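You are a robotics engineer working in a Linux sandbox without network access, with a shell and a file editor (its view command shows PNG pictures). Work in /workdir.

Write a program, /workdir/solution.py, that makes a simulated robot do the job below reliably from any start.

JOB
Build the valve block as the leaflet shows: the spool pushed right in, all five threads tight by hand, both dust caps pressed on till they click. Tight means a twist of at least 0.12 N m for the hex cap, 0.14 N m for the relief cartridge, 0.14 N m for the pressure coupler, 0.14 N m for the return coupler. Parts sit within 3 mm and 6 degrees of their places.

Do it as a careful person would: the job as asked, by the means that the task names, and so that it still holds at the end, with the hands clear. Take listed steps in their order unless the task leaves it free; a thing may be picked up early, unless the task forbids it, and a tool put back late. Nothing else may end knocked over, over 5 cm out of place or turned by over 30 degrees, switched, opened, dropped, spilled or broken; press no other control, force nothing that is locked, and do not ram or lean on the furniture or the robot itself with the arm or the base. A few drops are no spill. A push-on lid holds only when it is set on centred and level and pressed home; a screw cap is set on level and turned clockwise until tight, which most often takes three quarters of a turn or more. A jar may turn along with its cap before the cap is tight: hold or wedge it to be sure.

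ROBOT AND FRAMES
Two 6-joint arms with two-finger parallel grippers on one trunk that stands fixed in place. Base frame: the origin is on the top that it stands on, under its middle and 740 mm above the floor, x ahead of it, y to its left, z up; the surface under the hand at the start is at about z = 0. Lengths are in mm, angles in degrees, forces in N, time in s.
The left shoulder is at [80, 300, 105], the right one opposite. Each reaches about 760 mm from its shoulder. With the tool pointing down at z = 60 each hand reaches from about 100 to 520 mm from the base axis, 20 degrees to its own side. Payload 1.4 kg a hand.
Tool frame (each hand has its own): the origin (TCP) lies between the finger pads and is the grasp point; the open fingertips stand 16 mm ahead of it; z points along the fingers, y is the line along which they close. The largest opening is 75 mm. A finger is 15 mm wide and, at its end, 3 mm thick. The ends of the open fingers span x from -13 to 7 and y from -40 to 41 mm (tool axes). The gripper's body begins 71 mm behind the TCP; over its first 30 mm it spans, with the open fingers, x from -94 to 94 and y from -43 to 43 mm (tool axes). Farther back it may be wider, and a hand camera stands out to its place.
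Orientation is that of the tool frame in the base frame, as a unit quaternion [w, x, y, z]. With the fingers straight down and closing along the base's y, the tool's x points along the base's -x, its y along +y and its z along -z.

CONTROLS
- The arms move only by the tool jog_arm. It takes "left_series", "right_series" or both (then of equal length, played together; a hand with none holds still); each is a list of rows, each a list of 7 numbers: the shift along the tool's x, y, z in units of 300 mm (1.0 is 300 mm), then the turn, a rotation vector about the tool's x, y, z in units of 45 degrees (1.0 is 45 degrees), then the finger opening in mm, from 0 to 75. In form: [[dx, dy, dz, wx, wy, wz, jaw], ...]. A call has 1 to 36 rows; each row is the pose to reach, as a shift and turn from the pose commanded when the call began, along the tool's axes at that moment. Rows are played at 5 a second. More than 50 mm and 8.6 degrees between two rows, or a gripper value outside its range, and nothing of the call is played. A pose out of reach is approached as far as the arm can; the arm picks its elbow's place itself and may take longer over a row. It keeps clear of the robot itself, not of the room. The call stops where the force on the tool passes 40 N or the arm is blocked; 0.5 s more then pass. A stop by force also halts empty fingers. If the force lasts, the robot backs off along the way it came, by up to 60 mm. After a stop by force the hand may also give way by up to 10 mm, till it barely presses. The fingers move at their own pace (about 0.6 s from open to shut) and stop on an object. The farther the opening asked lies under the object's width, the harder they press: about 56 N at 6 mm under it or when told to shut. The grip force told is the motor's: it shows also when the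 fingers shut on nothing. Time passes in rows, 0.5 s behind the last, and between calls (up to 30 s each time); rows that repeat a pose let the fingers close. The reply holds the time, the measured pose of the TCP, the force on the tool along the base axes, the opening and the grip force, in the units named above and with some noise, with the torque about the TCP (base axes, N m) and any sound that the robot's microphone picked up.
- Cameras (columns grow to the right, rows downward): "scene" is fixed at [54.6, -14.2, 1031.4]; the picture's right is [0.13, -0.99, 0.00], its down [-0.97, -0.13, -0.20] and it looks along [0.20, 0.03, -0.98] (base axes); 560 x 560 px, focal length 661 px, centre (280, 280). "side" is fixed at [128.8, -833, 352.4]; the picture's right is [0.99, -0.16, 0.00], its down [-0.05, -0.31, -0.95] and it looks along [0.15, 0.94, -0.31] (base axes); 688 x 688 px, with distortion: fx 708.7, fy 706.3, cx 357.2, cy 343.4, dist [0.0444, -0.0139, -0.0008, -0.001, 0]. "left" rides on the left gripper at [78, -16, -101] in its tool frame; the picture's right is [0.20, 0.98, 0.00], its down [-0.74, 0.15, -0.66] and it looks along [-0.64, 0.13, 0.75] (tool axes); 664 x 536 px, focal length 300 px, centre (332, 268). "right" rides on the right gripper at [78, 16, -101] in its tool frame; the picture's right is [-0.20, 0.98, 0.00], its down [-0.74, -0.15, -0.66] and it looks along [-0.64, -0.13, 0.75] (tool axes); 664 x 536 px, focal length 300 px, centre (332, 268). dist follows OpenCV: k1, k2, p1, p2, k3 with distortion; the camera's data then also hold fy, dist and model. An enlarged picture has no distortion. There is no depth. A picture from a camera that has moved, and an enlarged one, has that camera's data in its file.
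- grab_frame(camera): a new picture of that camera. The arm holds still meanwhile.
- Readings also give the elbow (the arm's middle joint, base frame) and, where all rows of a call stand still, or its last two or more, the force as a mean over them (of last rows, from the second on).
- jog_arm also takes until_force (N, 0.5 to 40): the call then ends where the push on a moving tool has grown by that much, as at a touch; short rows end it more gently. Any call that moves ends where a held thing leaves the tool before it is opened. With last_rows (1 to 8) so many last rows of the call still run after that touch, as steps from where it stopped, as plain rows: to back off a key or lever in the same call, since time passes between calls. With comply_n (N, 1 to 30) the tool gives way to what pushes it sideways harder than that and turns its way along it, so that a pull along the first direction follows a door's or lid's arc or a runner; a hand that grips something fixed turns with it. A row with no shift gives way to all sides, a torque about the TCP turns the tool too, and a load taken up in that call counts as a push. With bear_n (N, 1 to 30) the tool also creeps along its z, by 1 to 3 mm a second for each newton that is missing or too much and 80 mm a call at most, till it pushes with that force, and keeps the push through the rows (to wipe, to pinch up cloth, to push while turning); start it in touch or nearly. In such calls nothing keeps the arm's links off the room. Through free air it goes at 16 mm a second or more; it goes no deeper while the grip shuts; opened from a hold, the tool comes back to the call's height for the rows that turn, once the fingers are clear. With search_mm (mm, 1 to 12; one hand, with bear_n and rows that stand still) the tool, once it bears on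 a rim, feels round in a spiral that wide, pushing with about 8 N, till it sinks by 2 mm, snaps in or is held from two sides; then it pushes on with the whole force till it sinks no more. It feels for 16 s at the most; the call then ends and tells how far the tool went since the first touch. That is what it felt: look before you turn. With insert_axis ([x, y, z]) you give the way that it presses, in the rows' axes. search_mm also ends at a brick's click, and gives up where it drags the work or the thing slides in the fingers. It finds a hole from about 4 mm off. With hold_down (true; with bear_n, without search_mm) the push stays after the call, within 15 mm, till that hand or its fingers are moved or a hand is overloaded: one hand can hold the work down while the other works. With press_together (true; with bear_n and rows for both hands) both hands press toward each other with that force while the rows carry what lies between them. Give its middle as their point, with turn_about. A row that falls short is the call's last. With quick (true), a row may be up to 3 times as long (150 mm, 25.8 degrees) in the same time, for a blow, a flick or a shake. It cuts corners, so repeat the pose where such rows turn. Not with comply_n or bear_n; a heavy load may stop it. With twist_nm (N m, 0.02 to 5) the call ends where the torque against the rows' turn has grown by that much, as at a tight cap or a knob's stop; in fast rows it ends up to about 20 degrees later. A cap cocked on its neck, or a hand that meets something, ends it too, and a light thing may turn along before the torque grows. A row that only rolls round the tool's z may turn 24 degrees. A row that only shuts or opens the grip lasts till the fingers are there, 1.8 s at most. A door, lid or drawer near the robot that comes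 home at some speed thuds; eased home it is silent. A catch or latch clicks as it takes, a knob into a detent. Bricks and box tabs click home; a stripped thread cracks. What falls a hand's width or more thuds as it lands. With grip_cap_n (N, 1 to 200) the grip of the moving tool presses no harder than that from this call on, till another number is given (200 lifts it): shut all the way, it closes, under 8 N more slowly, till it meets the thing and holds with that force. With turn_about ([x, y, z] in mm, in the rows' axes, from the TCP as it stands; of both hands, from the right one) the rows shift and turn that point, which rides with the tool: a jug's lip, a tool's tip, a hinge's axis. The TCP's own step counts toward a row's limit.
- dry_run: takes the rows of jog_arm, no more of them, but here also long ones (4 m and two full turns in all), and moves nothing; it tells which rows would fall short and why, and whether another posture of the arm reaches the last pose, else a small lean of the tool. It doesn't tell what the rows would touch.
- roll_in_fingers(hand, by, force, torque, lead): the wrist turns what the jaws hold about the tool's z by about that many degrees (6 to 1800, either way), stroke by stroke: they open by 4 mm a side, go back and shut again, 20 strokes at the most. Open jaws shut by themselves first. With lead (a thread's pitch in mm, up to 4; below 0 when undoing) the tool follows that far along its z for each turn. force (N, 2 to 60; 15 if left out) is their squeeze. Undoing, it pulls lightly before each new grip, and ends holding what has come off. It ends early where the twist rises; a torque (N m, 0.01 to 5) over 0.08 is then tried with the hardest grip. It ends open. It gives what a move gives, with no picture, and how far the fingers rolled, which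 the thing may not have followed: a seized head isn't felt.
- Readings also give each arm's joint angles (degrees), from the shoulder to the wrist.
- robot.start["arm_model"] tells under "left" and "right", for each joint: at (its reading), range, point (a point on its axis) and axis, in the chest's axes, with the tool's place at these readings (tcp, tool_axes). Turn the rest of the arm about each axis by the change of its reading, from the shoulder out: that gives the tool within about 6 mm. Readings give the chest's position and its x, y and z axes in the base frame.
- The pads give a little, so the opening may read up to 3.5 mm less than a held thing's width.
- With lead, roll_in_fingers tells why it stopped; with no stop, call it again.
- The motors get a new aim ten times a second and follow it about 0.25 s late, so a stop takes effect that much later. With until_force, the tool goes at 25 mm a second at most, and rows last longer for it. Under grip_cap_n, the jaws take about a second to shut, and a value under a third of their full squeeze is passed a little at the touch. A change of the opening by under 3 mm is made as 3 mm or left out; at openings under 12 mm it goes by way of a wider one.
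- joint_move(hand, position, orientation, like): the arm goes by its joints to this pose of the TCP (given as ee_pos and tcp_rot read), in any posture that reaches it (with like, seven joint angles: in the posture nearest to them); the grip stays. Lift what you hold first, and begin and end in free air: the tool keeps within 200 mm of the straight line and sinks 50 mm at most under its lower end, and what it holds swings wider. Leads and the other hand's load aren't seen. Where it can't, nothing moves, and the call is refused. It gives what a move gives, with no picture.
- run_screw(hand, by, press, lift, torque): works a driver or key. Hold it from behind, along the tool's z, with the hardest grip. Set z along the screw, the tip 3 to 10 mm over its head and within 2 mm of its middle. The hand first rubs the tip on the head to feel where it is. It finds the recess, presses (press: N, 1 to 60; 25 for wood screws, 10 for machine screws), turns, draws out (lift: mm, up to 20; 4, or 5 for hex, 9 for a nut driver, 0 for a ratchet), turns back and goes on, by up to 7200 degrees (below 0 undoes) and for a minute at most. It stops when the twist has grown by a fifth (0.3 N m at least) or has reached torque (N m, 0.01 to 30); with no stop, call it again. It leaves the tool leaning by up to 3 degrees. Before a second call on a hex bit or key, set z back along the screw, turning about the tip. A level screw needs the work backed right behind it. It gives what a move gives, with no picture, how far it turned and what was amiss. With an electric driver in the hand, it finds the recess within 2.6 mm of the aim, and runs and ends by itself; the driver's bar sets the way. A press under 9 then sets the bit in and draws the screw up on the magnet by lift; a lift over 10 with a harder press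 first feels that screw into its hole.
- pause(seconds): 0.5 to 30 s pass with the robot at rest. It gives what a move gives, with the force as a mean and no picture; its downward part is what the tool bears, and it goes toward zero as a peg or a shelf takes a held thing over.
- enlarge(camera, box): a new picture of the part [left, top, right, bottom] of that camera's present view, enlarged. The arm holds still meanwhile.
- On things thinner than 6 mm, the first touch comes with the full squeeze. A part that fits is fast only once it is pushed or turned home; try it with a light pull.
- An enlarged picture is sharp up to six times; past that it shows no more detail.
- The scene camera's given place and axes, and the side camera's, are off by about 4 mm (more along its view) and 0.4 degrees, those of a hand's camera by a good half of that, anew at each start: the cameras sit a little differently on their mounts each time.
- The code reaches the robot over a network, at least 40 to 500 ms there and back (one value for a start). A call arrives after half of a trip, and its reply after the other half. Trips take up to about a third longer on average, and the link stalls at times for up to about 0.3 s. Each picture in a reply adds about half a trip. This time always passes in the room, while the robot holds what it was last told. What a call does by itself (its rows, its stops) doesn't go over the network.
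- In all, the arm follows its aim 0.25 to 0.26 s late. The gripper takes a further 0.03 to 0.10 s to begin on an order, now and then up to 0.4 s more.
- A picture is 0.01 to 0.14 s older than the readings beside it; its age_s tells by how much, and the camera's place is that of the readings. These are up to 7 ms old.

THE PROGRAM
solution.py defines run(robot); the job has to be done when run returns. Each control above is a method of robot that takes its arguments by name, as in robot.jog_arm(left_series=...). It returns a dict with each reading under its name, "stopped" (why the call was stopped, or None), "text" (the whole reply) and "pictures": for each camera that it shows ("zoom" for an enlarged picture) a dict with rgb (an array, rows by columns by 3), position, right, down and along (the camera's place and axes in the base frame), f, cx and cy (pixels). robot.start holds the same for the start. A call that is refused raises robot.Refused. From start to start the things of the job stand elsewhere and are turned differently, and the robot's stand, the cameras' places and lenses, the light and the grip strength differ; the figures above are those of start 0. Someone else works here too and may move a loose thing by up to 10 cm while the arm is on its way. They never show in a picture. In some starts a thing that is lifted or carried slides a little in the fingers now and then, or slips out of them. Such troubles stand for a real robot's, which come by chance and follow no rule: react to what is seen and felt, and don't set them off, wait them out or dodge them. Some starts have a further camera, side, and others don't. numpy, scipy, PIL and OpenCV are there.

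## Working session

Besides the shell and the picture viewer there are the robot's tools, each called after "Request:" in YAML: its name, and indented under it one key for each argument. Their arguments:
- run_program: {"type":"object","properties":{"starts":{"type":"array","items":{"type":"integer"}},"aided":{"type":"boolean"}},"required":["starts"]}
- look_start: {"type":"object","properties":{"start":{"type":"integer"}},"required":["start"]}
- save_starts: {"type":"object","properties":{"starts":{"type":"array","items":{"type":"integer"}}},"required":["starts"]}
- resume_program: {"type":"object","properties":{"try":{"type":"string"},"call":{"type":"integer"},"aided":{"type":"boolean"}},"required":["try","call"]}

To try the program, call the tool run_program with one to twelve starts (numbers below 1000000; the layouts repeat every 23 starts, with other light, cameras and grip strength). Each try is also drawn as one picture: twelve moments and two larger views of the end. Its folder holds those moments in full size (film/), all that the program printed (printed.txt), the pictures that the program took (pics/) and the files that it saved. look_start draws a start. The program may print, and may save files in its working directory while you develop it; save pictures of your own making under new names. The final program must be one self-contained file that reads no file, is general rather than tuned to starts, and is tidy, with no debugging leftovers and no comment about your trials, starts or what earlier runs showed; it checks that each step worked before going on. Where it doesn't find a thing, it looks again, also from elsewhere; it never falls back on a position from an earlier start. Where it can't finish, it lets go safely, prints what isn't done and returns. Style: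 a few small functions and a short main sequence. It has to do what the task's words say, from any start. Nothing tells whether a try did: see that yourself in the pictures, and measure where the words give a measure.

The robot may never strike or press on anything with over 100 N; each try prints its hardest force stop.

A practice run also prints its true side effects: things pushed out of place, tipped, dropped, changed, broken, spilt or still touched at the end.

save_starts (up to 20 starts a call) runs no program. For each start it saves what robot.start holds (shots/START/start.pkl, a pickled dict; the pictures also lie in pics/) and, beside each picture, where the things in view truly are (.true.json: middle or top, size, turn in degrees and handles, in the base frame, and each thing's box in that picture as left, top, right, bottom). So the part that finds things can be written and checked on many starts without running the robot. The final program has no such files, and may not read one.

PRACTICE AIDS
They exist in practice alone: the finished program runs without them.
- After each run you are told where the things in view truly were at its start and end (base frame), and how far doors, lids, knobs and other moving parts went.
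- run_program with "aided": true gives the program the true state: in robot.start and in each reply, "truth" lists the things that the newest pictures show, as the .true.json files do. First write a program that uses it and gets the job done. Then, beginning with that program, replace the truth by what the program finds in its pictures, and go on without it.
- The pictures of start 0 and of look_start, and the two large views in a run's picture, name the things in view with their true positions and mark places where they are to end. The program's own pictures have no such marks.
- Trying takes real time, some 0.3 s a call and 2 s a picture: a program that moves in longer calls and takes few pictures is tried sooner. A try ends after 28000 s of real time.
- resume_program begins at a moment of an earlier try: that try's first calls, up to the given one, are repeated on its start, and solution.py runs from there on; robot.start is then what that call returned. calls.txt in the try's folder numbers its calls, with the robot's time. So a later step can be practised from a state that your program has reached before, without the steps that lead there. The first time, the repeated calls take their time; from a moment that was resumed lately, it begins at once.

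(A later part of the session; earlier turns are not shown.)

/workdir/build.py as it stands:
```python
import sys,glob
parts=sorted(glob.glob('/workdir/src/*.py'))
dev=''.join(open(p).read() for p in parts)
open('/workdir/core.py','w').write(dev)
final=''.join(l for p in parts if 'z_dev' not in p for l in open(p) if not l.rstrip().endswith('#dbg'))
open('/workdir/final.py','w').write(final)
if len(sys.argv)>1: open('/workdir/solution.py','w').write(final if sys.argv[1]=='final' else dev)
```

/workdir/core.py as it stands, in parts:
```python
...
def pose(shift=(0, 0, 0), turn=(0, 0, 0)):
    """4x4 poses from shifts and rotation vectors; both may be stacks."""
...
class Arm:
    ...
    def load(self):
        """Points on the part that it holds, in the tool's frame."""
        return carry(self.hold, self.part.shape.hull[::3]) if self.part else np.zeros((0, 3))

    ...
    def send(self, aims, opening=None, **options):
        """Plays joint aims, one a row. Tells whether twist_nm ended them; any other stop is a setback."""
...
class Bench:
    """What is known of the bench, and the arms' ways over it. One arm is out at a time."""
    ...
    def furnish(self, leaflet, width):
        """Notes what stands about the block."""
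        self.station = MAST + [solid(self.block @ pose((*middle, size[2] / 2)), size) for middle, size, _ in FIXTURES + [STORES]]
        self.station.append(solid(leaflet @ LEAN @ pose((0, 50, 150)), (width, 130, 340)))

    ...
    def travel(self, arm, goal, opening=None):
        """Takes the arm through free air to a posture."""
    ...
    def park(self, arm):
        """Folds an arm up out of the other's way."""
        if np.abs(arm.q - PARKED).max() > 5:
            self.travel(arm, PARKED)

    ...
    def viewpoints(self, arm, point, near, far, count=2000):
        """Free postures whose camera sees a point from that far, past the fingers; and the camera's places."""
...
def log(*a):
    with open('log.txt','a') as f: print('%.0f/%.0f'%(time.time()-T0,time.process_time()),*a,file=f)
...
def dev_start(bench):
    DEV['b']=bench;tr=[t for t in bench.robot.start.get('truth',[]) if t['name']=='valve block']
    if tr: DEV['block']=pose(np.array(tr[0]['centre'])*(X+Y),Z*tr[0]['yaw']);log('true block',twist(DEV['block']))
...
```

```bash
cd /workdir; for r in 115 116 118 119 120 122; do echo "--- $r"; tmp/L 017_start$r 110 | grep -v '#' | awk '/== spool/,/== pressure/' | grep -E "==|set_in|look_in|setback|tighten|move|strokes|above|feed|register|in hand" | cut -d' ' -f2- | head -42; done
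```

```text
--- 115
== spool at the side bore
move right 26 True pitch 55.0
in hand 0.61 [-1.3 -0.7 -0.8] 0.6 23.1
register 0.35 [-1.1 0.3 1.6]
in hand 0.63 [-0.3 0. 0.2] 0.2 23.1
set_in -7.5 3.5
above [-0.1 0.1 2.2 0.1 0.1]
feed F 0 stride 4 sway 0 [1.2 0.1 -2.2 0.2 0.2] [-1.0, -1.0, -0.7]
feed F 0 stride 7.1 sway 0 [1.1 1. -5.6 0.6 -0.5] [-2.9, -5.4, 1.5]
feed F 0 stride 5.1 sway 0 [2.1 1.1 -5.9 0.4 -0.9] [-2.4, -3.6, -1.2]
feed F 2 stride 1.5 sway 1.5 [-2.6 2. -12.4 -0. 1.] [-1.9, -0.2, -2.5]
feed F 2 stride 9.7 sway 0 [-3. 1. -26.1 -0.4 1.1] [-0.1, -1.2, -1.5]
feed F 2 stride 10 sway 0 [-2.8 1.1 -40.2 -0.3 1.1] [-1.3, -1.9, -1.5]
feed F 2 stride 10 sway 0 [-3.1 1.1 -54.4 -0.1 1.] [-2.4, -2.3, -1.3]
feed F 2 stride 10 sway 0 [-2.4 0.8 -66.7 0.1 0.7] [-3.0, -4.4, -2.2]
feed F 2 stride 4.3 sway 0 [-1.8 0.7 -73. 0.1 0.5] [-2.0, -2.4, -2.5]
feed F 4 stride 1.5 sway 0.0 [-1.5 0.7 -74.7 0.3 0.3] [-2.5, -7.4, 0.9]
feed F 6 stride 1.5 sway 0.0 [-1.8 0.3 -75.4 0.2 0.2] [-2.7, -10.4, -0.5]
feed F 8 stride 1.5 sway 0.0 [-1.9 0.4 -75.9 0.3 0.1] [-0.6, -12.0, 0.0]
feed F 12 stride 1.5 sway 0.0 [-1.8 0.2 -76.7 0.2 0.2] [0.7, -15.5, 1.4]
register 0.49 [0.4 -1.5 -2.1]
in hand 0.69 [-0. 0. 0.1] 0.3 22.9
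set_in 75.2 0.5
register 0.8 [0.9 -0.3 0.2]
look_in [0.65, 0.61, 0.17, 0.18, 0.14, 0.19, 0.18] [70.1 0.1 0.3] [([58, 0, 38], 90)]
== pressure coupler at P
--- 116
== spool at the side bore
move right 26 True pitch 55.0
in hand 0.63 [-0.7 0.1 -0.8] 0.3 23.0
register 0.37 [-0.5 -0.4 -0.3]
in hand 0.61 [0.1 0.1 -0.2] 0.1 23.0
set_in -8.1 0.9
above [0.2 0.6 2.1 0.2 0.1]
feed F 0 stride 4 sway 0 [-2. 1.8 -1.7 0.1 0.1] [-1.0, -0.9, -0.7]
feed F 0 stride 6.3 sway 0 [1.9 1.3 -3.6 0.6 -1.] [0.5, -3.6, 0.9]
feed F 0 stride 2.8 sway 0 [1.6 0.5 -5.1 0.2 -0.4] [-0.3, -2.0, 0.0]
feed F 0 stride 2.2 sway 0 [1.2 1.2 -7.4 0.2 -0.3] [0.0, -0.5, -1.2]
feed F 0 stride 3.5 sway 0 [1.3 0.9 -10.5 0.2 -0.3] [-1.5, -1.4, -1.8]
feed F 0 stride 4.8 sway 0 [1.4 0.7 -14.4 0.2 -0.3] [-1.6, -1.8, -1.8]
feed F 0 stride 5.9 sway 0 [1. 0.6 -20.4 0.2 -0.4] [-1.3, -1.3, -1.6]
feed F 0 stride 9.0 sway 0 [0.9 0.5 -30. 0. -0.3] [-1.3, -2.0, -0.3]
feed F 0 stride 10 sway 0 [0.7 0.5 -39.2 0.1 -0.] [-1.4, -2.6, -1.6]
feed F 0 stride 10 sway 0 [0.7 1.1 -48.1 0.2 -0.1] [-3.6, -3.1, -2.0]
feed F 0 stride 10 sway 0 [1. 0.4 -57.1 0.2 -0.3] [-1.6, -2.1, -1.5]
feed F 0 stride 10 sway 0 [0.7 0.4 -65.8 0.2 0.] [-2.0, -1.7, -1.6]
feed F 0 stride 5.2 sway 0 [1. 0.4 -69.9 0.2 -0.4] [-0.9, -1.1, -1.6]
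feed F 0 stride 1.5 sway 0 [1.2 1.1 -70.8 0.2 -0.3] [-2.3, -1.8, -1.5]
feed F 2 stride 1.5 sway 0.0 [0.5 1.8 -71.6 0.3 -0.1] [-0.9, -3.6, -2.5]
feed F 4 stride 1.5 sway 0.0 [0.3 1.7 -72.3 0.4 -0.2] [-0.9, -6.1, -1.1]
feed F 6 stride 1.5 sway 0.0 [0.3 1.8 -73. 0.2 -0.2] [-2.3, -9.0, -1.7]
feed F 8 stride 1.5 sway 0.0 [0. 2.3 -73.4 0.3 -0.1] [-1.0, -11.4, -2.0]
feed F 12 stride 1.5 sway 0.0 [-0.7 2.8 -74.3 0.2 0.1] [0.0, -14.5, 0.1]
register 0.49 [-2.4 -0.7 -1.1]
in hand 0.64 [-0.6 0. 0.] 0.7 23.0
set_in 74.1 0.5
register 0.75 [-0.1 -0.5 -0.8]
look_in [0.69, 0.65, 0.17, 0.2, 0.17, 0.21, 0.23] [70.1 0.4 0.6] [([58, 0, 38], 90)]
== pressure coupler at P
--- 118
== spool at the side bore
move right 26 True pitch 55.0
in hand 0.55 [-0.1 0.3 0.2] 0.2 22.9
register 0.35 [0.3 -0.8 0.3]
in hand 0.56 [0. 0.1 -0.] 0.3 22.9
set_in -10.3 1.2
above [0. 0.5 2.5 0.2 -0.1]
feed F 0 stride 4 sway 0 [-0.1 0.6 -0.9 0.1 0.1] [-0.1, -0.5, -0.2]
feed F 0 stride 5.1 sway 0 [2.7 -0.6 -2.4 0.4 -0.8] [-1.9, -3.0, -1.8]
feed F 0 stride 2.3 sway 0 [0.7 -0.6 -4.9 0.2 -0.2] [0.3, -1.3, -0.7]
feed F 0 stride 3.6 sway 0 [1.1 -0.9 -8. 0.2 -0.3] [-2.1, -0.8, -2.3]
feed F 0 stride 4.7 sway 0 [1.1 -0.9 -11.4 -0. -0.3] [-1.2, -2.5, -1.6]
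feed F 0 stride 5.2 sway 0 [0.5 -1. -16.3 0. -0.2] [-0.2, -1.3, -3.3]
feed F 0 stride 7.3 sway 0 [0.3 -1.4 -21.8 0.2 -0.5] [-0.6, -1.4, -2.3]
feed F 0 stride 8.2 sway 0 [0.5 -0.5 -28.9 -0. -0.] [-1.5, -1.3, -1.5]
feed F 0 stride 10 sway 0 [-0.1 -0.9 -37.5 -0.1 0.] [-1.1, -1.3, -2.1]
feed F 0 stride 10 sway 0 [0.3 -1.1 -47.1 -0. 0.] [-2.3, -2.0, -1.5]
feed F 0 stride 10 sway 0 [0.3 -0.5 -56.6 0. 0.] [-1.9, -1.7, -1.7]
feed F 0 stride 10 sway 0 [-0.2 -0.5 -66.1 0.1 -0.1] [-1.5, -1.6, -1.2]
feed F 0 stride 4.9 sway 0 [0.7 -0.8 -69.2 0.2 -0.2] [-1.8, -2.6, -1.3]
feed F 0 stride 1.8 sway 0 [0.2 -0.1 -70.5 0.1 -0.1] [-1.5, -1.5, -2.6]
feed F 2 stride 1.5 sway 0.0 [0.1 -0.4 -71.3 -0. -0.2] [-0.6, -5.0, -0.5]
feed F 4 stride 1.5 sway 0.0 [-0.1 -0.4 -71.5 -0.1 -0.1] [-0.2, -5.2, -0.5]
feed F 6 stride 1.5 sway 0.0 [-0.4 -0.2 -72.3 0. -0.1] [-2.2, -8.3, -2.1]
feed F 8 stride 1.5 sway 0.0 [-0.5 -0.2 -72.9 -0.1 0.] [-2.0, -10.4, -0.7]
feed F 12 stride 1.5 sway 0.0 [-0.6 -0.2 -73.7 -0.1 -0.] [-2.0, -14.6, -1.6]
register 0.5 [0.2 -0.8 -1.2]
in hand 0.54 [-0.5 -0.1 -0.1] 0.7 22.9
set_in 73.2 0.5
register 0.78 [0.6 -0.3 -0.4]
look_in [0.6, 0.56, 0.18, 0.19, 0.2, 0.2, 0.19] [69.8 0.3 0.5] [([58, 0, 38], 90)]
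== pressure coupler at P
--- 119
== spool at the side bore
move right 41 True pitch 50.0
in hand 0.71 [-0.8 -0.6 0.3] 0.4 22.8
register 0.38 [-0.1 -0. 0.5]
in hand 0.67 [-0. -0.3 -0.1] 0.3 22.8
set_in -6.3 7.7
above [3.9 -0.8 3.5 -0.1 -0.6]
feed F 0 stride 4 sway 0 [1.3 4.6 -0.3 0.6 -0.] [-1.6, -0.8, -0.6]
feed F 0 stride 4.2 sway 0 [3. 3.8 -2.2 0.6 -0.4] [-0.5, -2.2, -1.7]
feed F 0 stride 2.8 sway 0 [1.6 2.3 -2.5 0.3 -0.1] [-3.1, -2.5, 0.3]
feed F 1 stride 1.5 sway 1.5 [0.9 1.9 -3.3 0.2 0.2] [-3.3, -1.2, -1.9]
feed F 2 stride 1.5 sway 1.5 [-1.9 2.5 -6.8 -0.1 1.] [-3.3, -1.4, -1.7]
feed F 2 stride 5.3 sway 0 [-2.4 1. -15.7 -0.5 1.1] [-1.7, -1.6, -2.4]
feed F 2 stride 10 sway 0 [-2.6 0.5 -29.7 -0.6 0.9] [-3.0, -1.4, -2.9]
feed F 2 stride 10 sway 0 [-2.9 0.6 -43.1 -0.4 1.2] [-2.5, -3.0, -1.8]
feed F 2 stride 10 sway 0 [-2.7 0.8 -56.8 -0.4 1.1] [-3.1, -3.8, -0.8]
feed F 2 stride 10 sway 0 [-2.6 0.2 -69.7 -0.3 0.9] [-0.5, -1.4, -0.7]
feed F 2 stride 1.5 sway 0 [-2.7 0.5 -72.2 -0.3 1.] [-2.4, -2.9, -1.4]
feed F 4 stride 1.5 sway 0.0 [-1.7 0.5 -72.8 -0. 0.3] [-2.0, -7.1, -0.3]
feed F 6 stride 1.5 sway 0.0 [-2.4 0.5 -73.3 0.1 0.6] [-2.1, -9.2, -0.7]
feed F 8 stride 1.5 sway 0.0 [-2.7 0.7 -74.2 0.1 0.7] [-3.8, -12.0, -1.8]
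feed F 12 stride 1.5 sway 0.0 [-2.9 0.8 -75.4 0.2 0.4] [0.3, -14.4, 1.9]
register 0.4 [0.6 0.1 -2.7]
in hand 0.75 [-0.3 -0. 0.1] 0.4 22.8
set_in 75.8 1.5
register 0.77 [-0.7 -0.5 -0.5]
look_in [0.68, 0.2, 0.27, 0.29, 0.19, 0.26, 0.27] [70.1 0.6 0.7] [([58, 0, 38], 90)]
== pressure coupler at P
--- 120
== spool at the side bore
move right 44 True pitch 60.0
in hand 0.63 [0. -0.1 -0.3] 0.5 23.1
register 0.0 [0. 0. 0.]
in hand 0.65 [-0. -0. -0.1] 0.1 23.1
set_in -7.8 0.6
above [0.1 -0.3 2.5 0.1 0.]
feed F 0 stride 4 sway 0 [0.6 -0.1 -1.1 0.2 -0.2] [0.5, -2.7, -0.1]
feed F 0 stride 5.3 sway 0 [-0.5 -0.9 -5.9 -0.3 -0.3] [2.3, -2.3, 0.0]
feed F 0 stride 7.3 sway 0 [-0.5 -0.8 -13.4 -0.1 -0.] [3.2, -2.3, -1.4]
feed F 0 stride 10 sway 0 [-0.5 -0.4 -23.6 -0.1 -0.] [1.8, -2.7, -0.4]
feed F 0 stride 10 sway 0 [-0.5 -0.3 -34.3 -0.1 -0.1] [3.5, -1.5, -0.8]
feed F 0 stride 10 sway 0 [-0.9 -0.2 -44.1 -0.2 0.1] [1.7, -0.8, -0.9]
feed F 0 stride 10 sway 0 [-0.5 0.1 -54.4 -0.1 -0.] [2.0, -1.3, -1.1]
feed F 0 stride 10 sway 0 [-0.7 -0. -63.6 0.2 0.1] [1.5, -0.9, -0.7]
feed F 0 stride 7.4 sway 0 [-0.5 0.4 -69.7 0.4 0.2] [2.3, -4.4, 0.9]
feed F 0 stride 1.5 sway 0 [-1. 0.3 -70.1 0.1 0.1] [-0.1, -2.2, -2.0]
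feed F 2 stride 1.5 sway 0.0 [-0.8 0.3 -70.2 0.1 0.1] [-1.9, -6.3, 0.5]
feed F 4 stride 1.5 sway 0.0 [-0.7 0.4 -70.6 0.2 0.1] [-0.1, -7.6, 0.5]
feed F 6 stride 1.5 sway 0.0 [-0.8 -0.1 -71.6 -0. 0.1] [-0.4, -9.3, 0.5]
feed F 8 stride 1.5 sway 0.0 [-0.7 0.1 -71.9 0. 0.2] [-0.7, -11.8, 0.7]
feed F 12 stride 1.5 sway 0.0 [-1.1 0.4 -72.4 0.2 0.3] [1.4, -14.8, 2.1]
register 0.71 [0. -2.4 -1.7]
in hand 0.66 [0. -0.2 -0.3] 0.4 23.1
set_in 69.9 0.2
register 0.67 [0.5 -1.3 -1.4]
look_in [0.67, 0.26, 0.22, 0.25, 0.16, 0.2, 0.18] [70.3 1.1 1.6] [([58, 0, 38], 90)]
== pressure coupler at P
--- 122
== spool at the side bore
move right 45 True pitch 60.0
in hand 0.63 [0.1 -0.3 0.7] 1.0 23.1
register 0.0 [0. 0. 0.]
in hand 0.62 [0. 0. -0.1] 0.1 23.1
set_in -7.4 1.7
above [0.3 -0.2 3. 0.1 0.3]
feed F 0 stride 4 sway 0 [-0.8 0.1 -1.5 0.1 0.] [2.0, -1.8, -0.8]
feed F 0 stride 6.0 sway 0 [-0.4 -0.8 -7.4 0.1 -0.] [2.0, -1.5, -1.0]
feed F 0 stride 8.9 sway 0 [-0.4 -0.6 -15.6 0.2 -0.1] [-1.3, -0.1, -1.8]
feed F 0 stride 10 sway 0 [-0.5 -0.9 -25.5 -0.2 -0.] [1.8, -1.4, -2.7]
feed F 0 stride 10 sway 0 [-0. -0.3 -36.4 0.1 -0.] [2.3, -2.2, -0.8]
feed F 0 stride 10 sway 0 [-0.6 -0.2 -46.4 0.2 -0.1] [1.9, -3.4, -0.6]
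feed F 0 stride 10 sway 0 [-0.5 -0.5 -56.2 0.2 0.2] [2.2, -1.2, -1.1]
feed F 0 stride 10 sway 0 [-0.3 -0.2 -65.1 0.2 -0.2] [0.5, -3.5, -0.3]
feed F 0 stride 5.9 sway 0 [-0. -0.5 -69.9 -0. -0.] [0.7, -3.2, -0.8]
feed F 0 stride 1.5 sway 0 [-0.1 -0.4 -69.9 0.1 -0.] [1.0, -3.5, -0.4]
feed F 2 stride 1.5 sway 0.0 [-0.4 -0.7 -70.2 0.1 0.1] [0.5, -4.8, -2.0]
feed F 4 stride 1.5 sway 0.0 [-0.4 -0.6 -70.4 0.1 0.1] [1.1, -7.7, -0.2]
feed F 6 stride 1.5 sway 0.0 [-0.7 -1. -71.1 0.1 0.1] [1.2, -8.9, 0.2]
feed F 8 stride 1.5 sway 0.0 [-0.6 -1. -71.3 0.1 0.1] [0.0, -10.8, 2.3]
feed F 12 stride 1.5 sway 0.0 [-1.2 -1.4 -72. -0.1 0.2] [-0.1, -15.0, 1.7]
register 0.73 [0.9 -2. -1.1]
in hand 0.67 [-0.2 0.1 0.] 0.2 23.1
set_in 69.8 0.3
register 0.58 [0.7 0. -0.4]
look_in [0.62, 0.21, 0.16, 0.2, 0.16, 0.15, 0.18] [70.3 0.4 0.5] [([58, 0, 38], 90)]
== pressure coupler at P
```

```bash
cd /workdir; tmp/L 017_start117 120 | grep -v '#' | awk '/== spool/,/== pressure/' | grep -E "==|set_in|look_in|setback|tighten|move|strokes|above|feed|register|in hand" | cut -d' ' -f2- | head -62; tail -12 runs/017_start117/calls.txt | cut -c1-200; ls runs/017_start117 | grep -v '^d[0-9]'
```

```text
== spool at the side bore
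move right 22 True pitch 45.0
in hand 0.63 [-0.5 0.5 0.7] 0.3 22.9
register 0.33 [0.2 -0.5 -0.1]
in hand 0.64 [-0.2 0.8 -0.5] 0.9 22.9
set_in -6.0 2.4
above [-1.1 0.2 1.8 -0.3 0.2]
feed F 0 stride 4 sway 0 [0.2 3.6 -2. 0.4 0.] [-1.1, -0.8, -1.1]
feed F 0 stride 6.7 sway 0 [4.7 4.8 -2.7 1.3 -1.6] [-2.2, -4.2, -1.4]
feed F 1 stride 1.5 sway 1.5 [0.6 4.5 -3.3 0.6 -0.5] [-2.1, -1.6, -1.8]
feed F 2 stride 1.5 sway 1.5 [1.3 4.7 -3.1 0.7 -0.5] [-0.4, -3.5, -1.2]
feed F 3 stride 1.5 sway 1.5 [0.5 4.4 -3.3 0.8 -0.5] [-1.3, -3.6, -0.1]
feed F 4 stride 1.5 sway 1.5 [0.2 4.1 -3.8 0.7 -0.3] [-1.7, -4.7, -0.3]
feed F 6 stride 1.5 sway 1.5 [0.2 5.5 -3.8 0.8 -0.5] [-3.3, -6.0, -1.5]
feed F 8 stride 1.5 sway 1.5 [-0.5 5.6 -4. 0.9 -0.4] [-3.4, -8.4, -1.6]
feed F 12 stride 1.5 sway 1.5 [-1.4 6.4 -4.9 0.9 -0.1] [-1.0, -12.5, 0.3]
register 0.34 [-0.6 -0. -2.9]
in hand 0.63 [-0.5 0.6 -1.5] 1.6 22.9
set_in 4.1 4.6
feed F 0 stride 4 sway 0 [3.4 4.1 -2.8 1.1 -1.4] [-2.2, -4.7, -1.5]
feed F 1 stride 1.5 sway 1.5 [1.3 3. -3.3 0.5 -0.5] [0.6, -3.2, -0.2]
feed F 2 stride 1.5 sway 1.5 [1.3 3.2 -3.5 0.6 -0.5] [-3.4, -4.1, -1.9]
feed F 3 stride 1.5 sway 1.5 [1.2 3.3 -3.6 0.5 -0.5] [-3.0, -3.6, -1.9]
feed F 4 stride 1.5 sway 1.5 [1.7 4.2 -3.5 0.6 -0.6] [-1.6, -4.4, -2.2]
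feed F 6 stride 1.5 sway 1.5 [0.6 3.9 -4. 0.6 -0.5] [-0.8, -5.9, 0.2]
feed F 8 stride 1.5 sway 1.5 [0.4 4.8 -3.9 0.7 -0.5] [-2.7, -8.9, -2.0]
feed F 12 stride 1.5 sway 1.5 [0.1 5. -4.6 0.6 -0.3] [-3.9, -11.1, -2.3]
register 0.36 [-1. 0.3 1.4]
in hand 0.65 [-0.3 -0. -1.5] 1.8 22.9
set_in 4.0 6.0
feed F 0 stride 4 sway 0 [3.6 3.8 -2.4 0.9 -1.3] [-1.3, -3.9, -1.0]
feed F 1 stride 1.5 sway 1.5 [0.3 3.3 -3. 0.7 -0.4] [-1.5, -1.9, -0.5]
feed F 2 stride 1.5 sway 1.5 [1.1 3.9 -3.2 0.7 -0.4] [-2.8, -2.8, -1.7]
feed F 3 stride 1.5 sway 1.5 [-0.2 4.3 -3.1 0.7 -0.4] [-1.9, -4.7, -1.5]
feed F 4 stride 1.5 sway 1.5 [-0.1 4.4 -3.2 0.7 -0.4] [-1.1, -5.1, -1.6]
feed F 6 stride 1.5 sway 1.5 [-0. 4.9 -3.4 0.7 -0.4] [-4.2, -8.2, -0.9]
feed F 8 stride 1.5 sway 1.5 [-0.3 5.2 -3.7 0.7 -0.4] [-3.3, -6.6, -1.7]
feed F 12 stride 1.5 sway 1.5 [-1. 5.7 -4.3 0.7 -0.2] [-2.2, -11.7, -1.2]
register 0.3 [-0.6 0.2 -2.2]
in hand 0.63 [-0.8 -0.6 -1.4] 2.4 22.9
set_in 3.9 8.2
feed F 0 stride 4 sway 0 [1.4 5.1 -2.5 1.2 -1.] [-0.6, -4.4, -0.9]
feed F 1 stride 1.5 sway 1.5 [0.5 3.1 -3.4 0.6 -0.5] [-3.9, -2.5, -2.8]
feed F 2 stride 1.5 sway 1.5 [0.9 3.5 -3.1 0.6 -0.5] [-0.6, -2.1, -2.1]
feed F 3 stride 1.5 sway 1.5 [-0.8 3.9 -3.5 0.6 -0.4] [-2.1, -4.4, -0.7]
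feed F 4 stride 1.5 sway 1.5 [0.5 4. -3.7 0.6 -0.5] [-2.7, -4.2, -1.9]
feed F 6 stride 1.5 sway 1.5 [0.8 5.1 -3.5 0.8 -0.6] [-0.8, -5.3, -1.8]
feed F 8 stride 1.5 sway 1.5 [-0.3 5.4 -3.8 0.8 -0.4] [-3.6, -8.1, -2.8]
feed F 12 stride 1.5 sway 1.5 [-1.3 6.4 -4.8 0.7 -0.2] [-2.9, -13.6, -1.3]
!! setback the spool at the side bore doesn't go in
register 0.76 [-0.5 0.3 -0.9]
look_in [0.22, 0.15, 0.25, 0.17, 0.26, 0.23, 0.23] [21.8 3.6 4.] [([132, 9, 14], 92)]
register 0.69 [-0.1 -0.5 -0.3]
look_in [0.25, 0.19, 0.2, 0.19, 0.15, 0.15, 0.2] [72.5 1.2 1.4] [([132, 9, 14], 92)]
!! setback neither hand can take the spool to its place
register 0.82 [-0.4 -0.9 -1.1]
look_in [0.27, 0.21, 0.23, 0.2, 0.21, 0.25, 0.27] [76.6 3.8 4.9] [([132, 9, 14], 92)]
register 0.63 [-0.6 -0.6 0.1]
look_in [0.29, 0.24, 0.17, 0.17, 0.16, 0.13, 0.14] [72. 1.9 2.1] [([132, 9, 14], 92)]
!! setback neither hand can take the spool to its place
register 0.71 [-0.9 -0.6 -0.5]
look_in [0.23, 0.16, 0.22, 0.2, 0.19, 0.19, 0.19] [73.1 2. 2.6] [([132, 9, 14], 92)]
2901 6509.7 s jog_arm
2902 6509.8 s enlarge
2903 6510.0 s enlarge
2904 6511.9 s grab_frame
2905 6514.3 s jog_arm
2906 6514.4 s enlarge
2907 6514.6 s enlarge
2908 6516.5 s grab_frame
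2909 6517.4 s jog_arm
2910 6518.2 s jog_arm
2911 6520.4 s jog_arm
2912 6524.4 s jog_arm
calls.txt
film
film.png
log.txt
pics
printed.txt
solution.py
```

```bash
cd /workdir; wc -l exp.py exp2.py dev.py; cat exp2.py | head -60; cat dev.py; ls runs/005_start0 runs/006_start0 runs/007_start0 | head -50
```

```text
  171 exp.py
   55 exp2.py
   49 dev.py
  275 total
from exp import *
import copy
def store(p,tag,extra=None):
    N[0]+=1;q=copy.copy(p);q.rgb=cv2.imencode('.png',p.rgb.astype(np.uint8))[1];pickle.dump((q,tag,extra),open('s%03d.pkl'%N[0],'wb'))
def sight(b,eyes,points,without=()):
    feet=[solid(a.foot,(100,100,320),50) for a in b.arms]
    rays=points[...,None,:]+np.geomspace(12,300,16)[:,None]*unit(eyes-points)[...,None,:]
    return distance(rays,b.obstacles(without)+feet).min(-1)
def view2(b,a,point,near,far):
    q,s=b.viewpoints(a,point,near,far,2500)
    if not len(q): return False
    c=np.abs(q-a.q).max(1)*.5+150*s[:,2]+60*(sight(b,point-s*200,point,b.parts)<3)
    b.travel(a,q[c.argmin()]);return True
def collect(robot):
    b=setup(robot);things={}
    def note(r):
        for t in r['truth']: things[t['name'],tuple(np.round(t['centre'],-1))]=t
    note(robot.start)
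    for a in b.arms: b.park(a)
    for a in b.arms: b.calibrate(a);b.park(a)
    cells=carry(b.block,np.array(list(itertools.product(range(-440,421,30),range(-250,261,30),[8.]))))
    cells=cells[distance(cells,b.obstacles()[:3]+b.obstacles()[-1:])>0]
    for a in b.arms:
        todo=cells[(cells[:,1]*a.side<=0)]
        while len(todo):
            dens=(norm(todo[:,None]-todo)<100).sum(1);k=(dens-0.01*norm(todo-a.tool()[:3,3])).argmax();point=todo[k]
            if dens[k]<4: break
            keep=norm(todo-point)>50
            try:
                if view2(b,a,point,280,380):
                    p=a.look(point,280);r=robot.grab_frame(camera=a.name);note(r);eye=p.camera[:3,3]
                    seen=lambda c:p.shows(p.project(c),45)&~p.hides(c)&(unit(eye-c)[:,2]>.6)&(sight(b,eye,c)>0)
                    store(p,'tile',point);store(Picture(r['pictures'][a.name],p.camera,p.screens),'wide');keep&=~seen(todo);cells=cells[~seen(cells)]
                    log(a.name,point,unit(eye-point)[2].round(2),seen(todo).sum(),len(todo))
            except Setback as e: log(e)
            todo=todo[keep]
        b.park(a)
    pickle.dump((list(things.values()),b.block,b.leaflet),open('things.pkl','wb'))
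def collect2(robot):
    b=setup(robot);things=list(robot.start['truth'])
    for a in b.arms: b.park(a)
    for a in b.arms: b.calibrate(a);b.park(a)
    odd=[dict(name='none',centre=carry(b.block,np.array([c]))[0]) for c in ((-195,-20,18),(-305,25,16),(-27,-28,60),(92,60,8),(200,50,18))]
    for a in b.arms:
        for i,t in enumerate(things+odd):
            c=np.array(t['centre'],float)
            if c[1]*a.side>0 or not (shape_of(t) or t['name']=='none'): continue
            for near,far,off in ((170,240,0),(280,380,90))[:1+(t['name']!='none')]:
                try:
                    aim=c+off*carry(spin(Z,RANDOM.uniform(0,360)),X[None])[0]
                    if view2(b,a,aim,near,far): store(a.look(c,120 if shape_of(t) is SPOOL else 90),i,c);log(t['name'],unit(a.tool()[:3,3]-c)[2])
                    else: log(t['name'],'no view')
                except Setback as e: log(e)
        b.park(a)
    pickle.dump((things+odd,b.block,b.leaflet),open('things.pkl','wb'))
import sys,pickle,time
from core import *
np.set_printoptions(precision=2,suppress=True,linewidth=220)
T0=time.time()
def log(*a):
    with open('log.txt','a') as f: print('%6.1f'%(time.time()-T0),*a,file=f)
def truth(r,name): return [t for t in r['truth'] if t['name']==name]
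def setup(robot):
    b=Bench(robot);t=truth(robot.start,'valve block')[0]
    b.block=pose(np.array(t['centre'])*(X+Y),Z*t['yaw'])
    t=truth(robot.start,'leaflet')[0];b.leaflet=pose(np.array(t['centre'])*(X+Y),Z*t['yaw'])@pose(-96.5*Y)
    return b
def shape_of(t):
    n=t['name']
    if n=='dust cap': return RED_CAP if t['size'][2]<20 else BLUE_CAP
    return {'poppet':POPPET,'poppet spring':SPRING,'hex cap':HEX_CAP,'relief cartridge':CARTRIDGE,'pressure coupler':PRESSURE,'return coupler':RETURN,'control spool':SPOOL}.get(n)
def truth_poses(t):
    s=shape_of(t)
    return [pose(t['centre'])@spin(Z,t['yaw'])@spin(X,k*t['tilt'])@pose(-s.length/2*Z) for k in ((1,-1) if t['tilt']>3 else (1,))]
def draw(p,shape=None,place=None,text='',path=None):
    im=(255*(p.rgb/255)**.75).astype(np.uint8)[:,:,::-1].copy()
    if shape is not None:
        for u in outline(p,shape,place)[1]: cv2.circle(im,tuple((u*16).round().astype(int)),20,(255,0,255),-1,cv2.LINE_AA,4)
    cv2.putText(im,text,(5,im.shape[0]-10),0,.8,(0,255,255),2)
    if path: cv2.imwrite(path,im)
    return im
def sheet(ims,path,cols=4,w=480):
    ims=[cv2.resize(i,(w,int(w*536/664)),interpolation=cv2.INTER_AREA) for i in ims];ims+=[ims[0]*0]*(-len(ims)%cols)
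    cv2.imwrite(path,np.vstack([np.hstack(ims[i:i+cols]) for i in range(0,len(ims),cols)]))
class Fake:
    class Refused(Exception): pass
    def __init__(s,n):
        s.start=pickle.load(open(f'/workdir/shots/{n}/start.pkl','rb'))
        import json,glob
        tr={}
        for f in sorted(glob.glob(f'/workdir/shots/{n}/pics/*.true.json')):
            for t in [v for v in json.load(open(f)).values() if isinstance(v,list)][0]: tr[(t['name'],tuple(t['centre']))]=t
        s.start['truth']=list(tr.values())
    def joint_move(s,**k): return s.start
def add_parts(b,things):
    for t in things:
        if shape_of(t): p=Part(shape_of(t),truth_poses(t)[0]);p.truth=t;b.parts.append(p)
def port(b,n): return b.block@pose((*PORTS[n][:2],60))
def load_survey(run):
    import glob
    things,block,leaflet=pickle.load(open(f'/workdir/runs/{run}/things.pkl','rb'));pics=[]
    for f in sorted(glob.glob(f'/workdir/runs/{run}/s???.pkl')):
        p,tag,extra=pickle.load(open(f,'rb'));p.rgb=cv2.imdecode(p.rgb,1).astype(np.float32);pics.append((p,tag,extra))
    return things,block,leaflet,pics
runs/005_start0:
calls.txt
film
film.png
log.pkl
pics
printed.txt
solution.py

runs/006_start0:
calls.txt
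film
film.png
pics
printed.txt
solution.py

runs/007_start0:
calls.txt
film
film.png
log.pkl
pics
printed.txt
solution.py
```

```bash
cd /workdir; python3 build.py dev; cat > tmp/exp_band.py <<'EOF'

def run(robot):
    bench = Bench(robot); dev_start(bench); bench.block = DEV['block']; bench.furnish(bench.block @ pose(140 * Y), 720)
    out = []
    for arm in bench.arms: bench.park(arm)
    for arm in bench.arms:
        q, _ = bench.viewpoints(arm, bench.block[:3, 3] + 60 * Z, 170, 330)
        for k in np.r_[q[:, 4].argmax(), q[:, 4].argmin(), 0, 1]:
            try:
                bench.travel(arm, q[k]); rec = [(arm.aim.copy(), arm.q.copy())]
                for d in (2, 2.3, 2.6, 2.3, 2, 1.7, 1.4, 1.1, 0.8, 0, 0, 0.4, 0.8, 1.2, 1.6):
                    arm.send([q[k] + d]); rec.append((arm.aim.copy(), arm.q.copy()))
                out.append((arm.name, np.array(rec)))
            except Setback as e: log(e)
    pickle.dump(out, open('band.pkl', 'wb'))
EOF
cat core.py tmp/exp_band.py > solution.py
```

```text
(no output)
```

Request:
run_program:
  starts: [117,119,120]
  aided: true

```text
start 117: the program ran to its end; ended at 133 s after 133 calls; force stops 0; side effects: none; picture: runs/018_start117/film.png
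truly, at the start (base frame, mm): poppet middle [354.0, 42.0, 9.0], turned 59.0 degrees; poppet spring middle [145.0, 125.0, 8.0], turned -104.0 degrees; poppet middle [356.0, 180.0, 9.0], turned 18.0 degrees; poppet spring middle [269.0, 384.0, 8.0], turned -65.0 degrees; control spool middle [225.0, -168.0, 23.0], turned 180.0 degrees; hex cap middle [371.0, 333.0, 10.0], turned -58.0 degrees; hex cap middle [429.0, 205.0, 10.0], turned -96.0 degrees; relief cartridge middle [285.0, -74.0, 15.0], turned 160.0 degrees; pressure coupler middle [392.0, 130.0, 12.0], turned 176.0 degrees; return coupler middle [152.0, -77.0, 14.0], turned -20.0 degrees; dust cap middle [137.0, 390.0, 9.0], turned -121.0 degrees; dust cap middle [435.0, 329.0, 11.0], turned 118.0 degrees; leaflet middle [571.0, 115.0, 133.0], turned -91.0 degrees; valve block middle [275.0, 80.0, 34.0], turned -90.0 degrees; carton middle [695.0, -430.0, 55.0], turned -89.0 degrees; seal box middle [703.0, 495.0, 30.0], turned -100.0 degrees
truly, at the end (base frame, mm): poppet middle [354.0, 42.0, 9.0], turned 59.0 degrees; poppet spring middle [145.0, 125.0, 8.0], turned -104.0 degrees; poppet middle [356.0, 180.0, 9.0], turned 18.0 degrees; poppet spring middle [269.0, 384.0, 8.0], turned -65.0 degrees; control spool middle [225.0, -168.0, 23.0], turned 180.0 degrees; hex cap middle [371.0, 333.0, 10.0], turned -58.0 degrees; hex cap middle [429.0, 205.0, 10.0], turned -96.0 degrees; relief cartridge middle [285.0, -74.0, 15.0], turned 160.0 degrees; pressure coupler middle [392.0, 130.0, 12.0], turned 176.0 degrees; return coupler middle [152.0, -77.0, 14.0], turned -20.0 degrees; dust cap middle [137.0, 390.0, 9.0], turned -121.0 degrees; dust cap middle [435.0, 329.0, 11.0], turned 118.0 degrees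; valve block middle [275.0, 80.0, 34.0], turned -90.0 degrees; leaflet middle [571.0, 115.0, 133.0], turned -91.0 degrees

start 119: the program ran to its end; ended at 162 s after 133 calls; force stops 0; side effects: none; picture: runs/018_start119/film.png
truly, at the start (base frame, mm): poppet middle [109.0, 18.0, 9.0], turned 98.0 degrees; poppet spring middle [318.0, 344.0, 8.0], turned -175.0 degrees; poppet middle [348.0, 196.0, 9.0], turned -160.0 degrees; poppet spring middle [320.0, 247.0, 8.0], turned 33.0 degrees; control spool middle [175.0, -168.0, 23.0], turned 180.0 degrees; hex cap middle [403.0, 277.0, 10.0], turned 36.0 degrees; hex cap middle [222.0, 203.0, 11.0], turned -140.0 degrees; relief cartridge middle [341.0, -49.0, 13.0], turned -173.0 degrees; pressure coupler middle [348.0, 60.0, 12.0], turned 144.0 degrees; return coupler middle [181.0, -68.0, 14.0], turned 41.0 degrees; dust cap middle [164.0, 406.0, 9.0], turned -114.0 degrees; dust cap middle [208.0, 477.0, 11.0], turned 46.0 degrees; leaflet middle [494.0, 29.0, 133.0], turned -89.0 degrees; carton middle [645.0, -430.0, 55.0], turned -89.0 degrees; valve block middle [225.0, 80.0, 34.0], turned -90.0 degrees; seal box middle [653.0, 495.0, 30.0], turned -100.0 degrees
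truly, at the end (base frame, mm): poppet middle [109.0, 18.0, 9.0], turned 98.0 degrees; poppet spring middle [318.0, 344.0, 8.0], turned -175.0 degrees; poppet middle [348.0, 196.0, 9.0], turned -160.0 degrees; poppet spring middle [320.0, 247.0, 8.0], turned 33.0 degrees; control spool middle [175.0, -168.0, 23.0], turned 180.0 degrees; hex cap middle [403.0, 277.0, 10.0], turned 36.0 degrees; hex cap middle [222.0, 203.0, 11.0], turned -140.0 degrees; relief cartridge middle [341.0, -49.0, 13.0], turned -173.0 degrees; pressure coupler middle [348.0, 60.0, 12.0], turned 144.0 degrees; return coupler middle [181.0, -68.0, 14.0], turned 41.0 degrees; dust cap middle [164.0, 406.0, 9.0], turned -114.0 degrees; dust cap middle [208.0, 477.0, 11.0], turned 46.0 degrees; valve block middle [225.0, 80.0, 34.0], turned -90.0 degrees; leaflet middle [494.0, 29.0, 133.0], turned -89.0 degrees

start 120: the program ran to its end; ended at 168 s after 134 calls; force stops 0; side effects: none; picture: runs/018_start120/film.png
truly, at the start (base frame, mm): poppet middle [335.0, 205.0, 9.0], turned 145.0 degrees; poppet spring middle [374.0, 84.0, 8.0], turned -44.0 degrees; poppet middle [413.0, 83.0, 9.0], turned -142.0 degrees; poppet spring middle [134.0, -48.0, 8.0], turned -128.0 degrees; control spool middle [225.0, -318.0, 23.0], turned 180.0 degrees; hex cap middle [168.0, 187.0, 10.0], turned 49.0 degrees; hex cap middle [377.0, 131.0, 10.0], turned 24.0 degrees; relief cartridge middle [455.0, -229.0, 13.0], turned -95.0 degrees; pressure coupler middle [144.0, -227.0, 12.0], turned -72.0 degrees; return coupler middle [135.0, -137.0, 14.0], turned 171.0 degrees; dust cap middle [184.0, 310.0, 9.0], turned -28.0 degrees; dust cap middle [238.0, 279.0,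 11.0], turned 31.0 degrees; valve block middle [275.0, -70.0, 34.0], turned -90.0 degrees; leaflet middle [571.0, 45.0, 133.0], turned -95.0 degrees; seal box middle [703.0, 345.0, 30.0], turned -100.0 degrees; seal box middle [695.0, 480.0, 30.0], turned -94.0 degrees
truly, at the end (base frame, mm): poppet middle [335.0, 205.0, 9.0], turned 145.0 degrees; poppet spring middle [374.0, 84.0, 8.0], turned -44.0 degrees; poppet middle [413.0, 83.0, 9.0], turned -142.0 degrees; poppet spring middle [134.0, -48.0, 8.0], turned -128.0 degrees; control spool middle [225.0, -318.0, 23.0], turned 180.0 degrees; hex cap middle [168.0, 187.0, 10.0], turned 49.0 degrees; hex cap middle [377.0, 131.0, 10.0], turned 24.0 degrees; relief cartridge middle [455.0, -229.0, 13.0], turned -95.0 degrees; pressure coupler middle [144.0, -227.0, 12.0], turned -72.0 degrees; return coupler middle [135.0, -137.0, 14.0], turned 171.0 degrees; dust cap middle [184.0, 310.0, 9.0], turned -28.0 degrees; dust cap middle [238.0, 279.0, 11.0], turned 31.0 degrees; valve block middle [275.0, -70.0, 34.0], turned -90.0 degrees; leaflet middle [571.0, 45.0, 133.0], turned -95.0 degrees
```

```bash
cd /workdir; cat > tmp/b1.py <<'EOF'
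import pickle,numpy as np
np.set_printoptions(precision=2,suppress=True,linewidth=200)
for r in (117,119,120):
    out=pickle.load(open(f'runs/018_start{r}/band.pkl','rb'))
    print(r)
    for name,rec in out:
        lead=rec[:,0]-rec[:,1]
        hi=lead[[1,2,3]].mean(0);lo=lead[[9,10]].mean(0)
        print(name[0],rec[0,1].round(),'half',(hi-lo)/2,'mid',(hi+lo)/2)
out=pickle.load(open(f'runs/018_start117/band.pkl','rb'))
print(out[4][1][:,0]-out[4][1][:,1]); print(out[4][1][:,1]-out[4][1][0,1])
EOF
python3 tmp/b1.py
```

```text
117
l [ -3.   6. 105.  74.  46.   4.] half [0.36 0.51 0.23 0.39 0.46 0.5 ] mid [ 0.09 -0.09 -0.11  0.02  0.05  0.15]
l [-89.  14. 108.  69. -50.  12.] half [ 0.3   0.39  0.44 -0.08  0.4   0.44] mid [ 0.05  0.   -0.19 -0.03 -0.09  0.1 ]
l [-50. -40. 119.  66.   1.  65.] half [0.35 0.09 0.4  0.28 0.4  0.39] mid [-0.08 -0.04 -0.1   0.03 -0.16  0.04]
l [-49.  11.  91.  69.   2.  27.] half [0.23 0.64 0.16 0.34 0.32 0.27] mid [-0.02 -0.12  0.05 -0.13 -0.09 -0.01]
r [ 89.  22.  88.  54.  46. -16.] half [0.19 0.81 0.17 0.44 0.55 0.32] mid [ 0.02 -0.1  -0.11  0.05 -0.01  0.01]
r [ 18.  -4. 117.  45. -55.  13.] half [ 0.23  0.34  0.55 -0.02  0.65  0.51] mid [-0.07 -0.1   0.02 -0.27 -0.15  0.1 ]
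r [ 63. -31. 128.  35.   7.  55.] half [0.2  0.31 0.33 0.49 0.38 0.17] mid [-0.01 -0.13  0.04 -0.16  0.03  0.07]
r [52. -5. 92. 62. -9. 16.] half [0.19 0.48 0.25 0.32 0.3  0.17] mid [ 0.02 -0.02 -0.22  0.16  0.01  0.1 ]
119
l [  5.  -9. 126.  73.  45. -50.] half [0.12 0.31 0.49 0.03 0.42 0.17] mid [-0.1  -0.15  0.05 -0.25  0.09 -0.17]
l [-95. -19. 112.  78. -39. -41.] half [0.25 0.3  0.32 0.21 0.39 0.15] mid [-0.16 -0.01 -0.08  0.08 -0.1  -0.24]
l [-52.  -5.  90.  84.  -5. -46.] half [0.24 0.34 0.6  0.11 0.21 0.38] mid [ 0.05 -0.13  0.12 -0.21  0.1   0.09]
l [-43.   3.  90.  80.   8.  -7.] half [0.19 0.48 0.31 0.23 0.22 0.13] mid [ 0.02 -0.09  0.05 -0.15 -0.04  0.03]
r [ 86.  12.  90.  69.  41. 112.] half [0.21 0.66 0.17 0.29 0.47 0.42] mid [ 0.11  0.18 -0.45  0.35  0.14  0.36]
r [ 23. -29. 135.  38. -50.  24.] half [0.11 0.16 0.51 0.27 0.41 0.36] mid [-0.09  0.01 -0.17  0.12 -0.16 -0.13]
r [ 71.  19.  73.  68.   2. -25.] half [0.19 0.67 0.22 0.38 0.2  0.21] mid [-0.1  -0.16  0.12 -0.14 -0.12 -0.07]
r [60. 11. 83. 64. -5. 26.] half [0.11 0.69 0.11 0.33 0.16 0.23] mid [-0.04 -0.03 -0.11 -0.02 -0.01  0.  ]
120
l [-28.  12. 103.  45.  47. -24.] half [0.23 0.62 0.35 0.38 0.52 0.3 ] mid [ 0.02 -0.18 -0.01 -0.06 -0.02  0.04]
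l [ -84.    5.  102.   57.  -47. -108.] half [0.28 0.45 0.32 0.07 0.6  0.37] mid [-0.11 -0.02 -0.12 -0.06 -0.21 -0.19]
l [-72. -11. 103.  54. -11.  47.] half [0.22 0.44 0.4  0.32 0.43 0.18] mid [ 0.01 -0.16  0.09 -0.14 -0.02  0.02]
l [-46.  -8.  97.  60.  17.   5.] half [0.13 0.44 0.33 0.44 0.25 0.06] mid [ 0.04  0.   -0.07 -0.01  0.05  0.05]
r [117. -37. 131.  82.  51. -32.] half [0.19 0.03 0.48 0.17 0.53 0.18] mid [-0.34 -0.01 -0.12 -0.26  0.   -0.44]
r [-20. -16. 143.  64. -59.  68.] half [0.41 0.1  0.36 0.13 0.46 0.6 ] mid [-0.02 -0.03  0.1  -0.14 -0.17  0.18]
r [ 13. -53. 132.  60. -29.  19.] half [0.29 0.22 0.33 0.45 0.36 0.29] mid [-0.19  0.   -0.01 -0.01 -0.18 -0.1 ]
r [ 23. -23. 103.  76. -23. -12.] half [0.23 0.26 0.45 0.32 0.37 0.28] mid [-0.06  0.07 -0.04 -0.03 -0.15  0.04]
[[-0.1   0.65  0.1  -0.15  0.54 -0.19]
 [ 0.18  0.62 -0.06  0.4   0.42  0.2 ]
 [ 0.25  0.78  0.23  0.42  0.65  0.39]
 [ 0.19  0.73  0.02  0.64  0.55  0.39]
 [ 0.08  0.39 -0.26  0.32  0.24  0.2 ]
 [-0.11  0.12 -0.58  0.09 -0.07  0.1 ]
 [-0.23 -0.13 -0.46 -0.07 -0.35 -0.  ]
 [-0.17 -0.42 -0.48  0.11 -0.37 -0.  ]
 [-0.34 -0.72 -0.39 -0.2  -0.65 -0.21]
 [-0.12 -0.92 -0.38 -0.39 -0.36 -0.2 ]
 [-0.23 -0.91 -0.17 -0.39 -0.76 -0.4 ]
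 [-0.23 -0.89 -0.2  -0.33 -0.77 -0.31]
 [ 0.05 -0.53  0.25 -0.36 -0.35 -0.01]
 [ 0.21 -0.12  0.52 -0.29  0.03  0.2 ]
 [ 0.18  0.26  0.42 -0.08  0.45  0.1 ]
 [ 0.17  0.41  0.67 -0.27  0.43  0.1 ]]
[[ 0.    0.    0.    0.    0.    0.  ]
 [ 1.3   1.48  1.65  1.78  1.71  2.  ]
 [ 1.53  1.62  1.66  2.06  1.79  2.1 ]
 [ 1.89  1.97  2.17  2.14  2.18  2.4 ]
 [ 1.7   2.01  2.16  2.16  2.2   2.3 ]
 [ 1.59  1.98  2.17  2.09  2.21  2.1 ]
 [ 1.41  1.93  1.76  1.95  2.19  1.9 ]
 [ 1.05  1.92  1.48  1.47  1.91  1.6 ]
 [ 0.92  1.92  1.08  1.48  1.89  1.5 ]
 [ 0.39  1.82  0.78  1.37  1.3   1.2 ]
 [-0.3   1.01 -0.23  0.57  0.9   0.6 ]
 [-0.29  0.99 -0.2   0.51  0.9   0.5 ]
 [-0.17  1.03 -0.25  0.94  0.88  0.6 ]
 [ 0.07  1.02 -0.12  1.27  0.9   0.8 ]
 [ 0.49  1.04  0.38  1.46  0.89  1.3 ]
 [ 0.91  1.29  0.53  2.05  1.31  1.7 ]]
```

```bash
cd /workdir; tmp/L 017_start116 100 | awk '/== hex cap at CV1/,/== hex cap at CV2/' | grep -vE "feed" | head -50
```

```text
759/118 == hex cap at CV1
765/119 rivals [('hex ', 0, 0.79, 0.78), ('hex ', 178, 0.41, 0.22), ('hex ', 64, 0.19, 0.08)]
765/119 #102 hex cap 0.78
765/119 direct left 0.7529650466828532
765/119 move left 1 True pitch 0.0
770/119 #103 pre 0.88
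770/119 pre 0.88 [-0.3 1. 0.1]
774/119 grip 21.3 22.0
779/120 #104 hand 0.78
779/120 in hand 0.78 [0.2 0.2 -0.3] 0.2 21.3
788/120 #105 block 0.70
788/120 register 0.7 [-0.1 0.9 -0.2]
791/120 #106 hand 0.78
791/120 in hand 0.78 [0.9 -0.2 -0.9] 1.3 21.3
791/120 set_in -8.7 1.9
807/120 above [0.1 0.2 2. -0.1 -0.1]
851/120 #107 block 0.77
851/120 register 0.77 [-0.6 -0.1 0.2]
853/121 #108 hand 0.80
853/121 in hand 0.8 [-0.3 0.1 -1.1] 0.6 21.3
853/121 set_in -2.4 0.6
857/121 above [0.5 -0.3 2.7 -0.3 -0.2]
899/121 #109 block 0.67
899/121 register 0.67 [0.4 0.5 0.1]
900/121 #110 hand 0.76
900/121 in hand 0.76 [-0.1 -0.1 0.1] 0.1 21.3
900/121 set_in -2.5 0.2
920/121 above [-1. -0.3 2. -0.4 0.3]
965/121 #111 block 0.73
965/121 register 0.73 [-1.2 -1. 0.2]
967/121 #112 hand 0.73
967/121 in hand 0.73 [0.9 -0.4 -0.4] 1.7 21.3
967/121 set_in -1.4 2.6
985/122 above [-1.1 -1.6 2.4 -0.5 0.2]
1025/122 !! setback the hex cap at CV1 doesn't go in
1037/122 #113 hand 0.74
1037/122 in hand 0.74 [0.1 -0. -0.3] 0.3 21.3
1057/123 rivals [('hex ', 1, 0.76, 0.82), ('hex ', 178, 0.41, 0.24), ('hex ', 62, 0.29, 0.15)]
1057/123 #114 hex cap 0.82
1057/124 direct left 0.39617952278757007
1057/124 move left 0 True pitch 0.0
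1061/124 #115 pre 0.84
1061/124 pre 0.84 [1. -1.3 0.6]
1068/124 grip 21.1 22.0
1074/124 #116 hand 0.78
1074/124 in hand 0.78 [0.3 -0.2 0.7] 0.3 21.1
1080/124 #117 block 0.71
1080/124 register 0.71 [-0. 1.4 -0.1]
1082/125 #118 hand 0.78
1082/125 in hand 0.78 [0.5 -0.1 -0.5] 1.1 21.1
```

```bash
cd /workdir; tmp/S 017_start116 2 660 105 106 109 110
```

```text
(no output)
```

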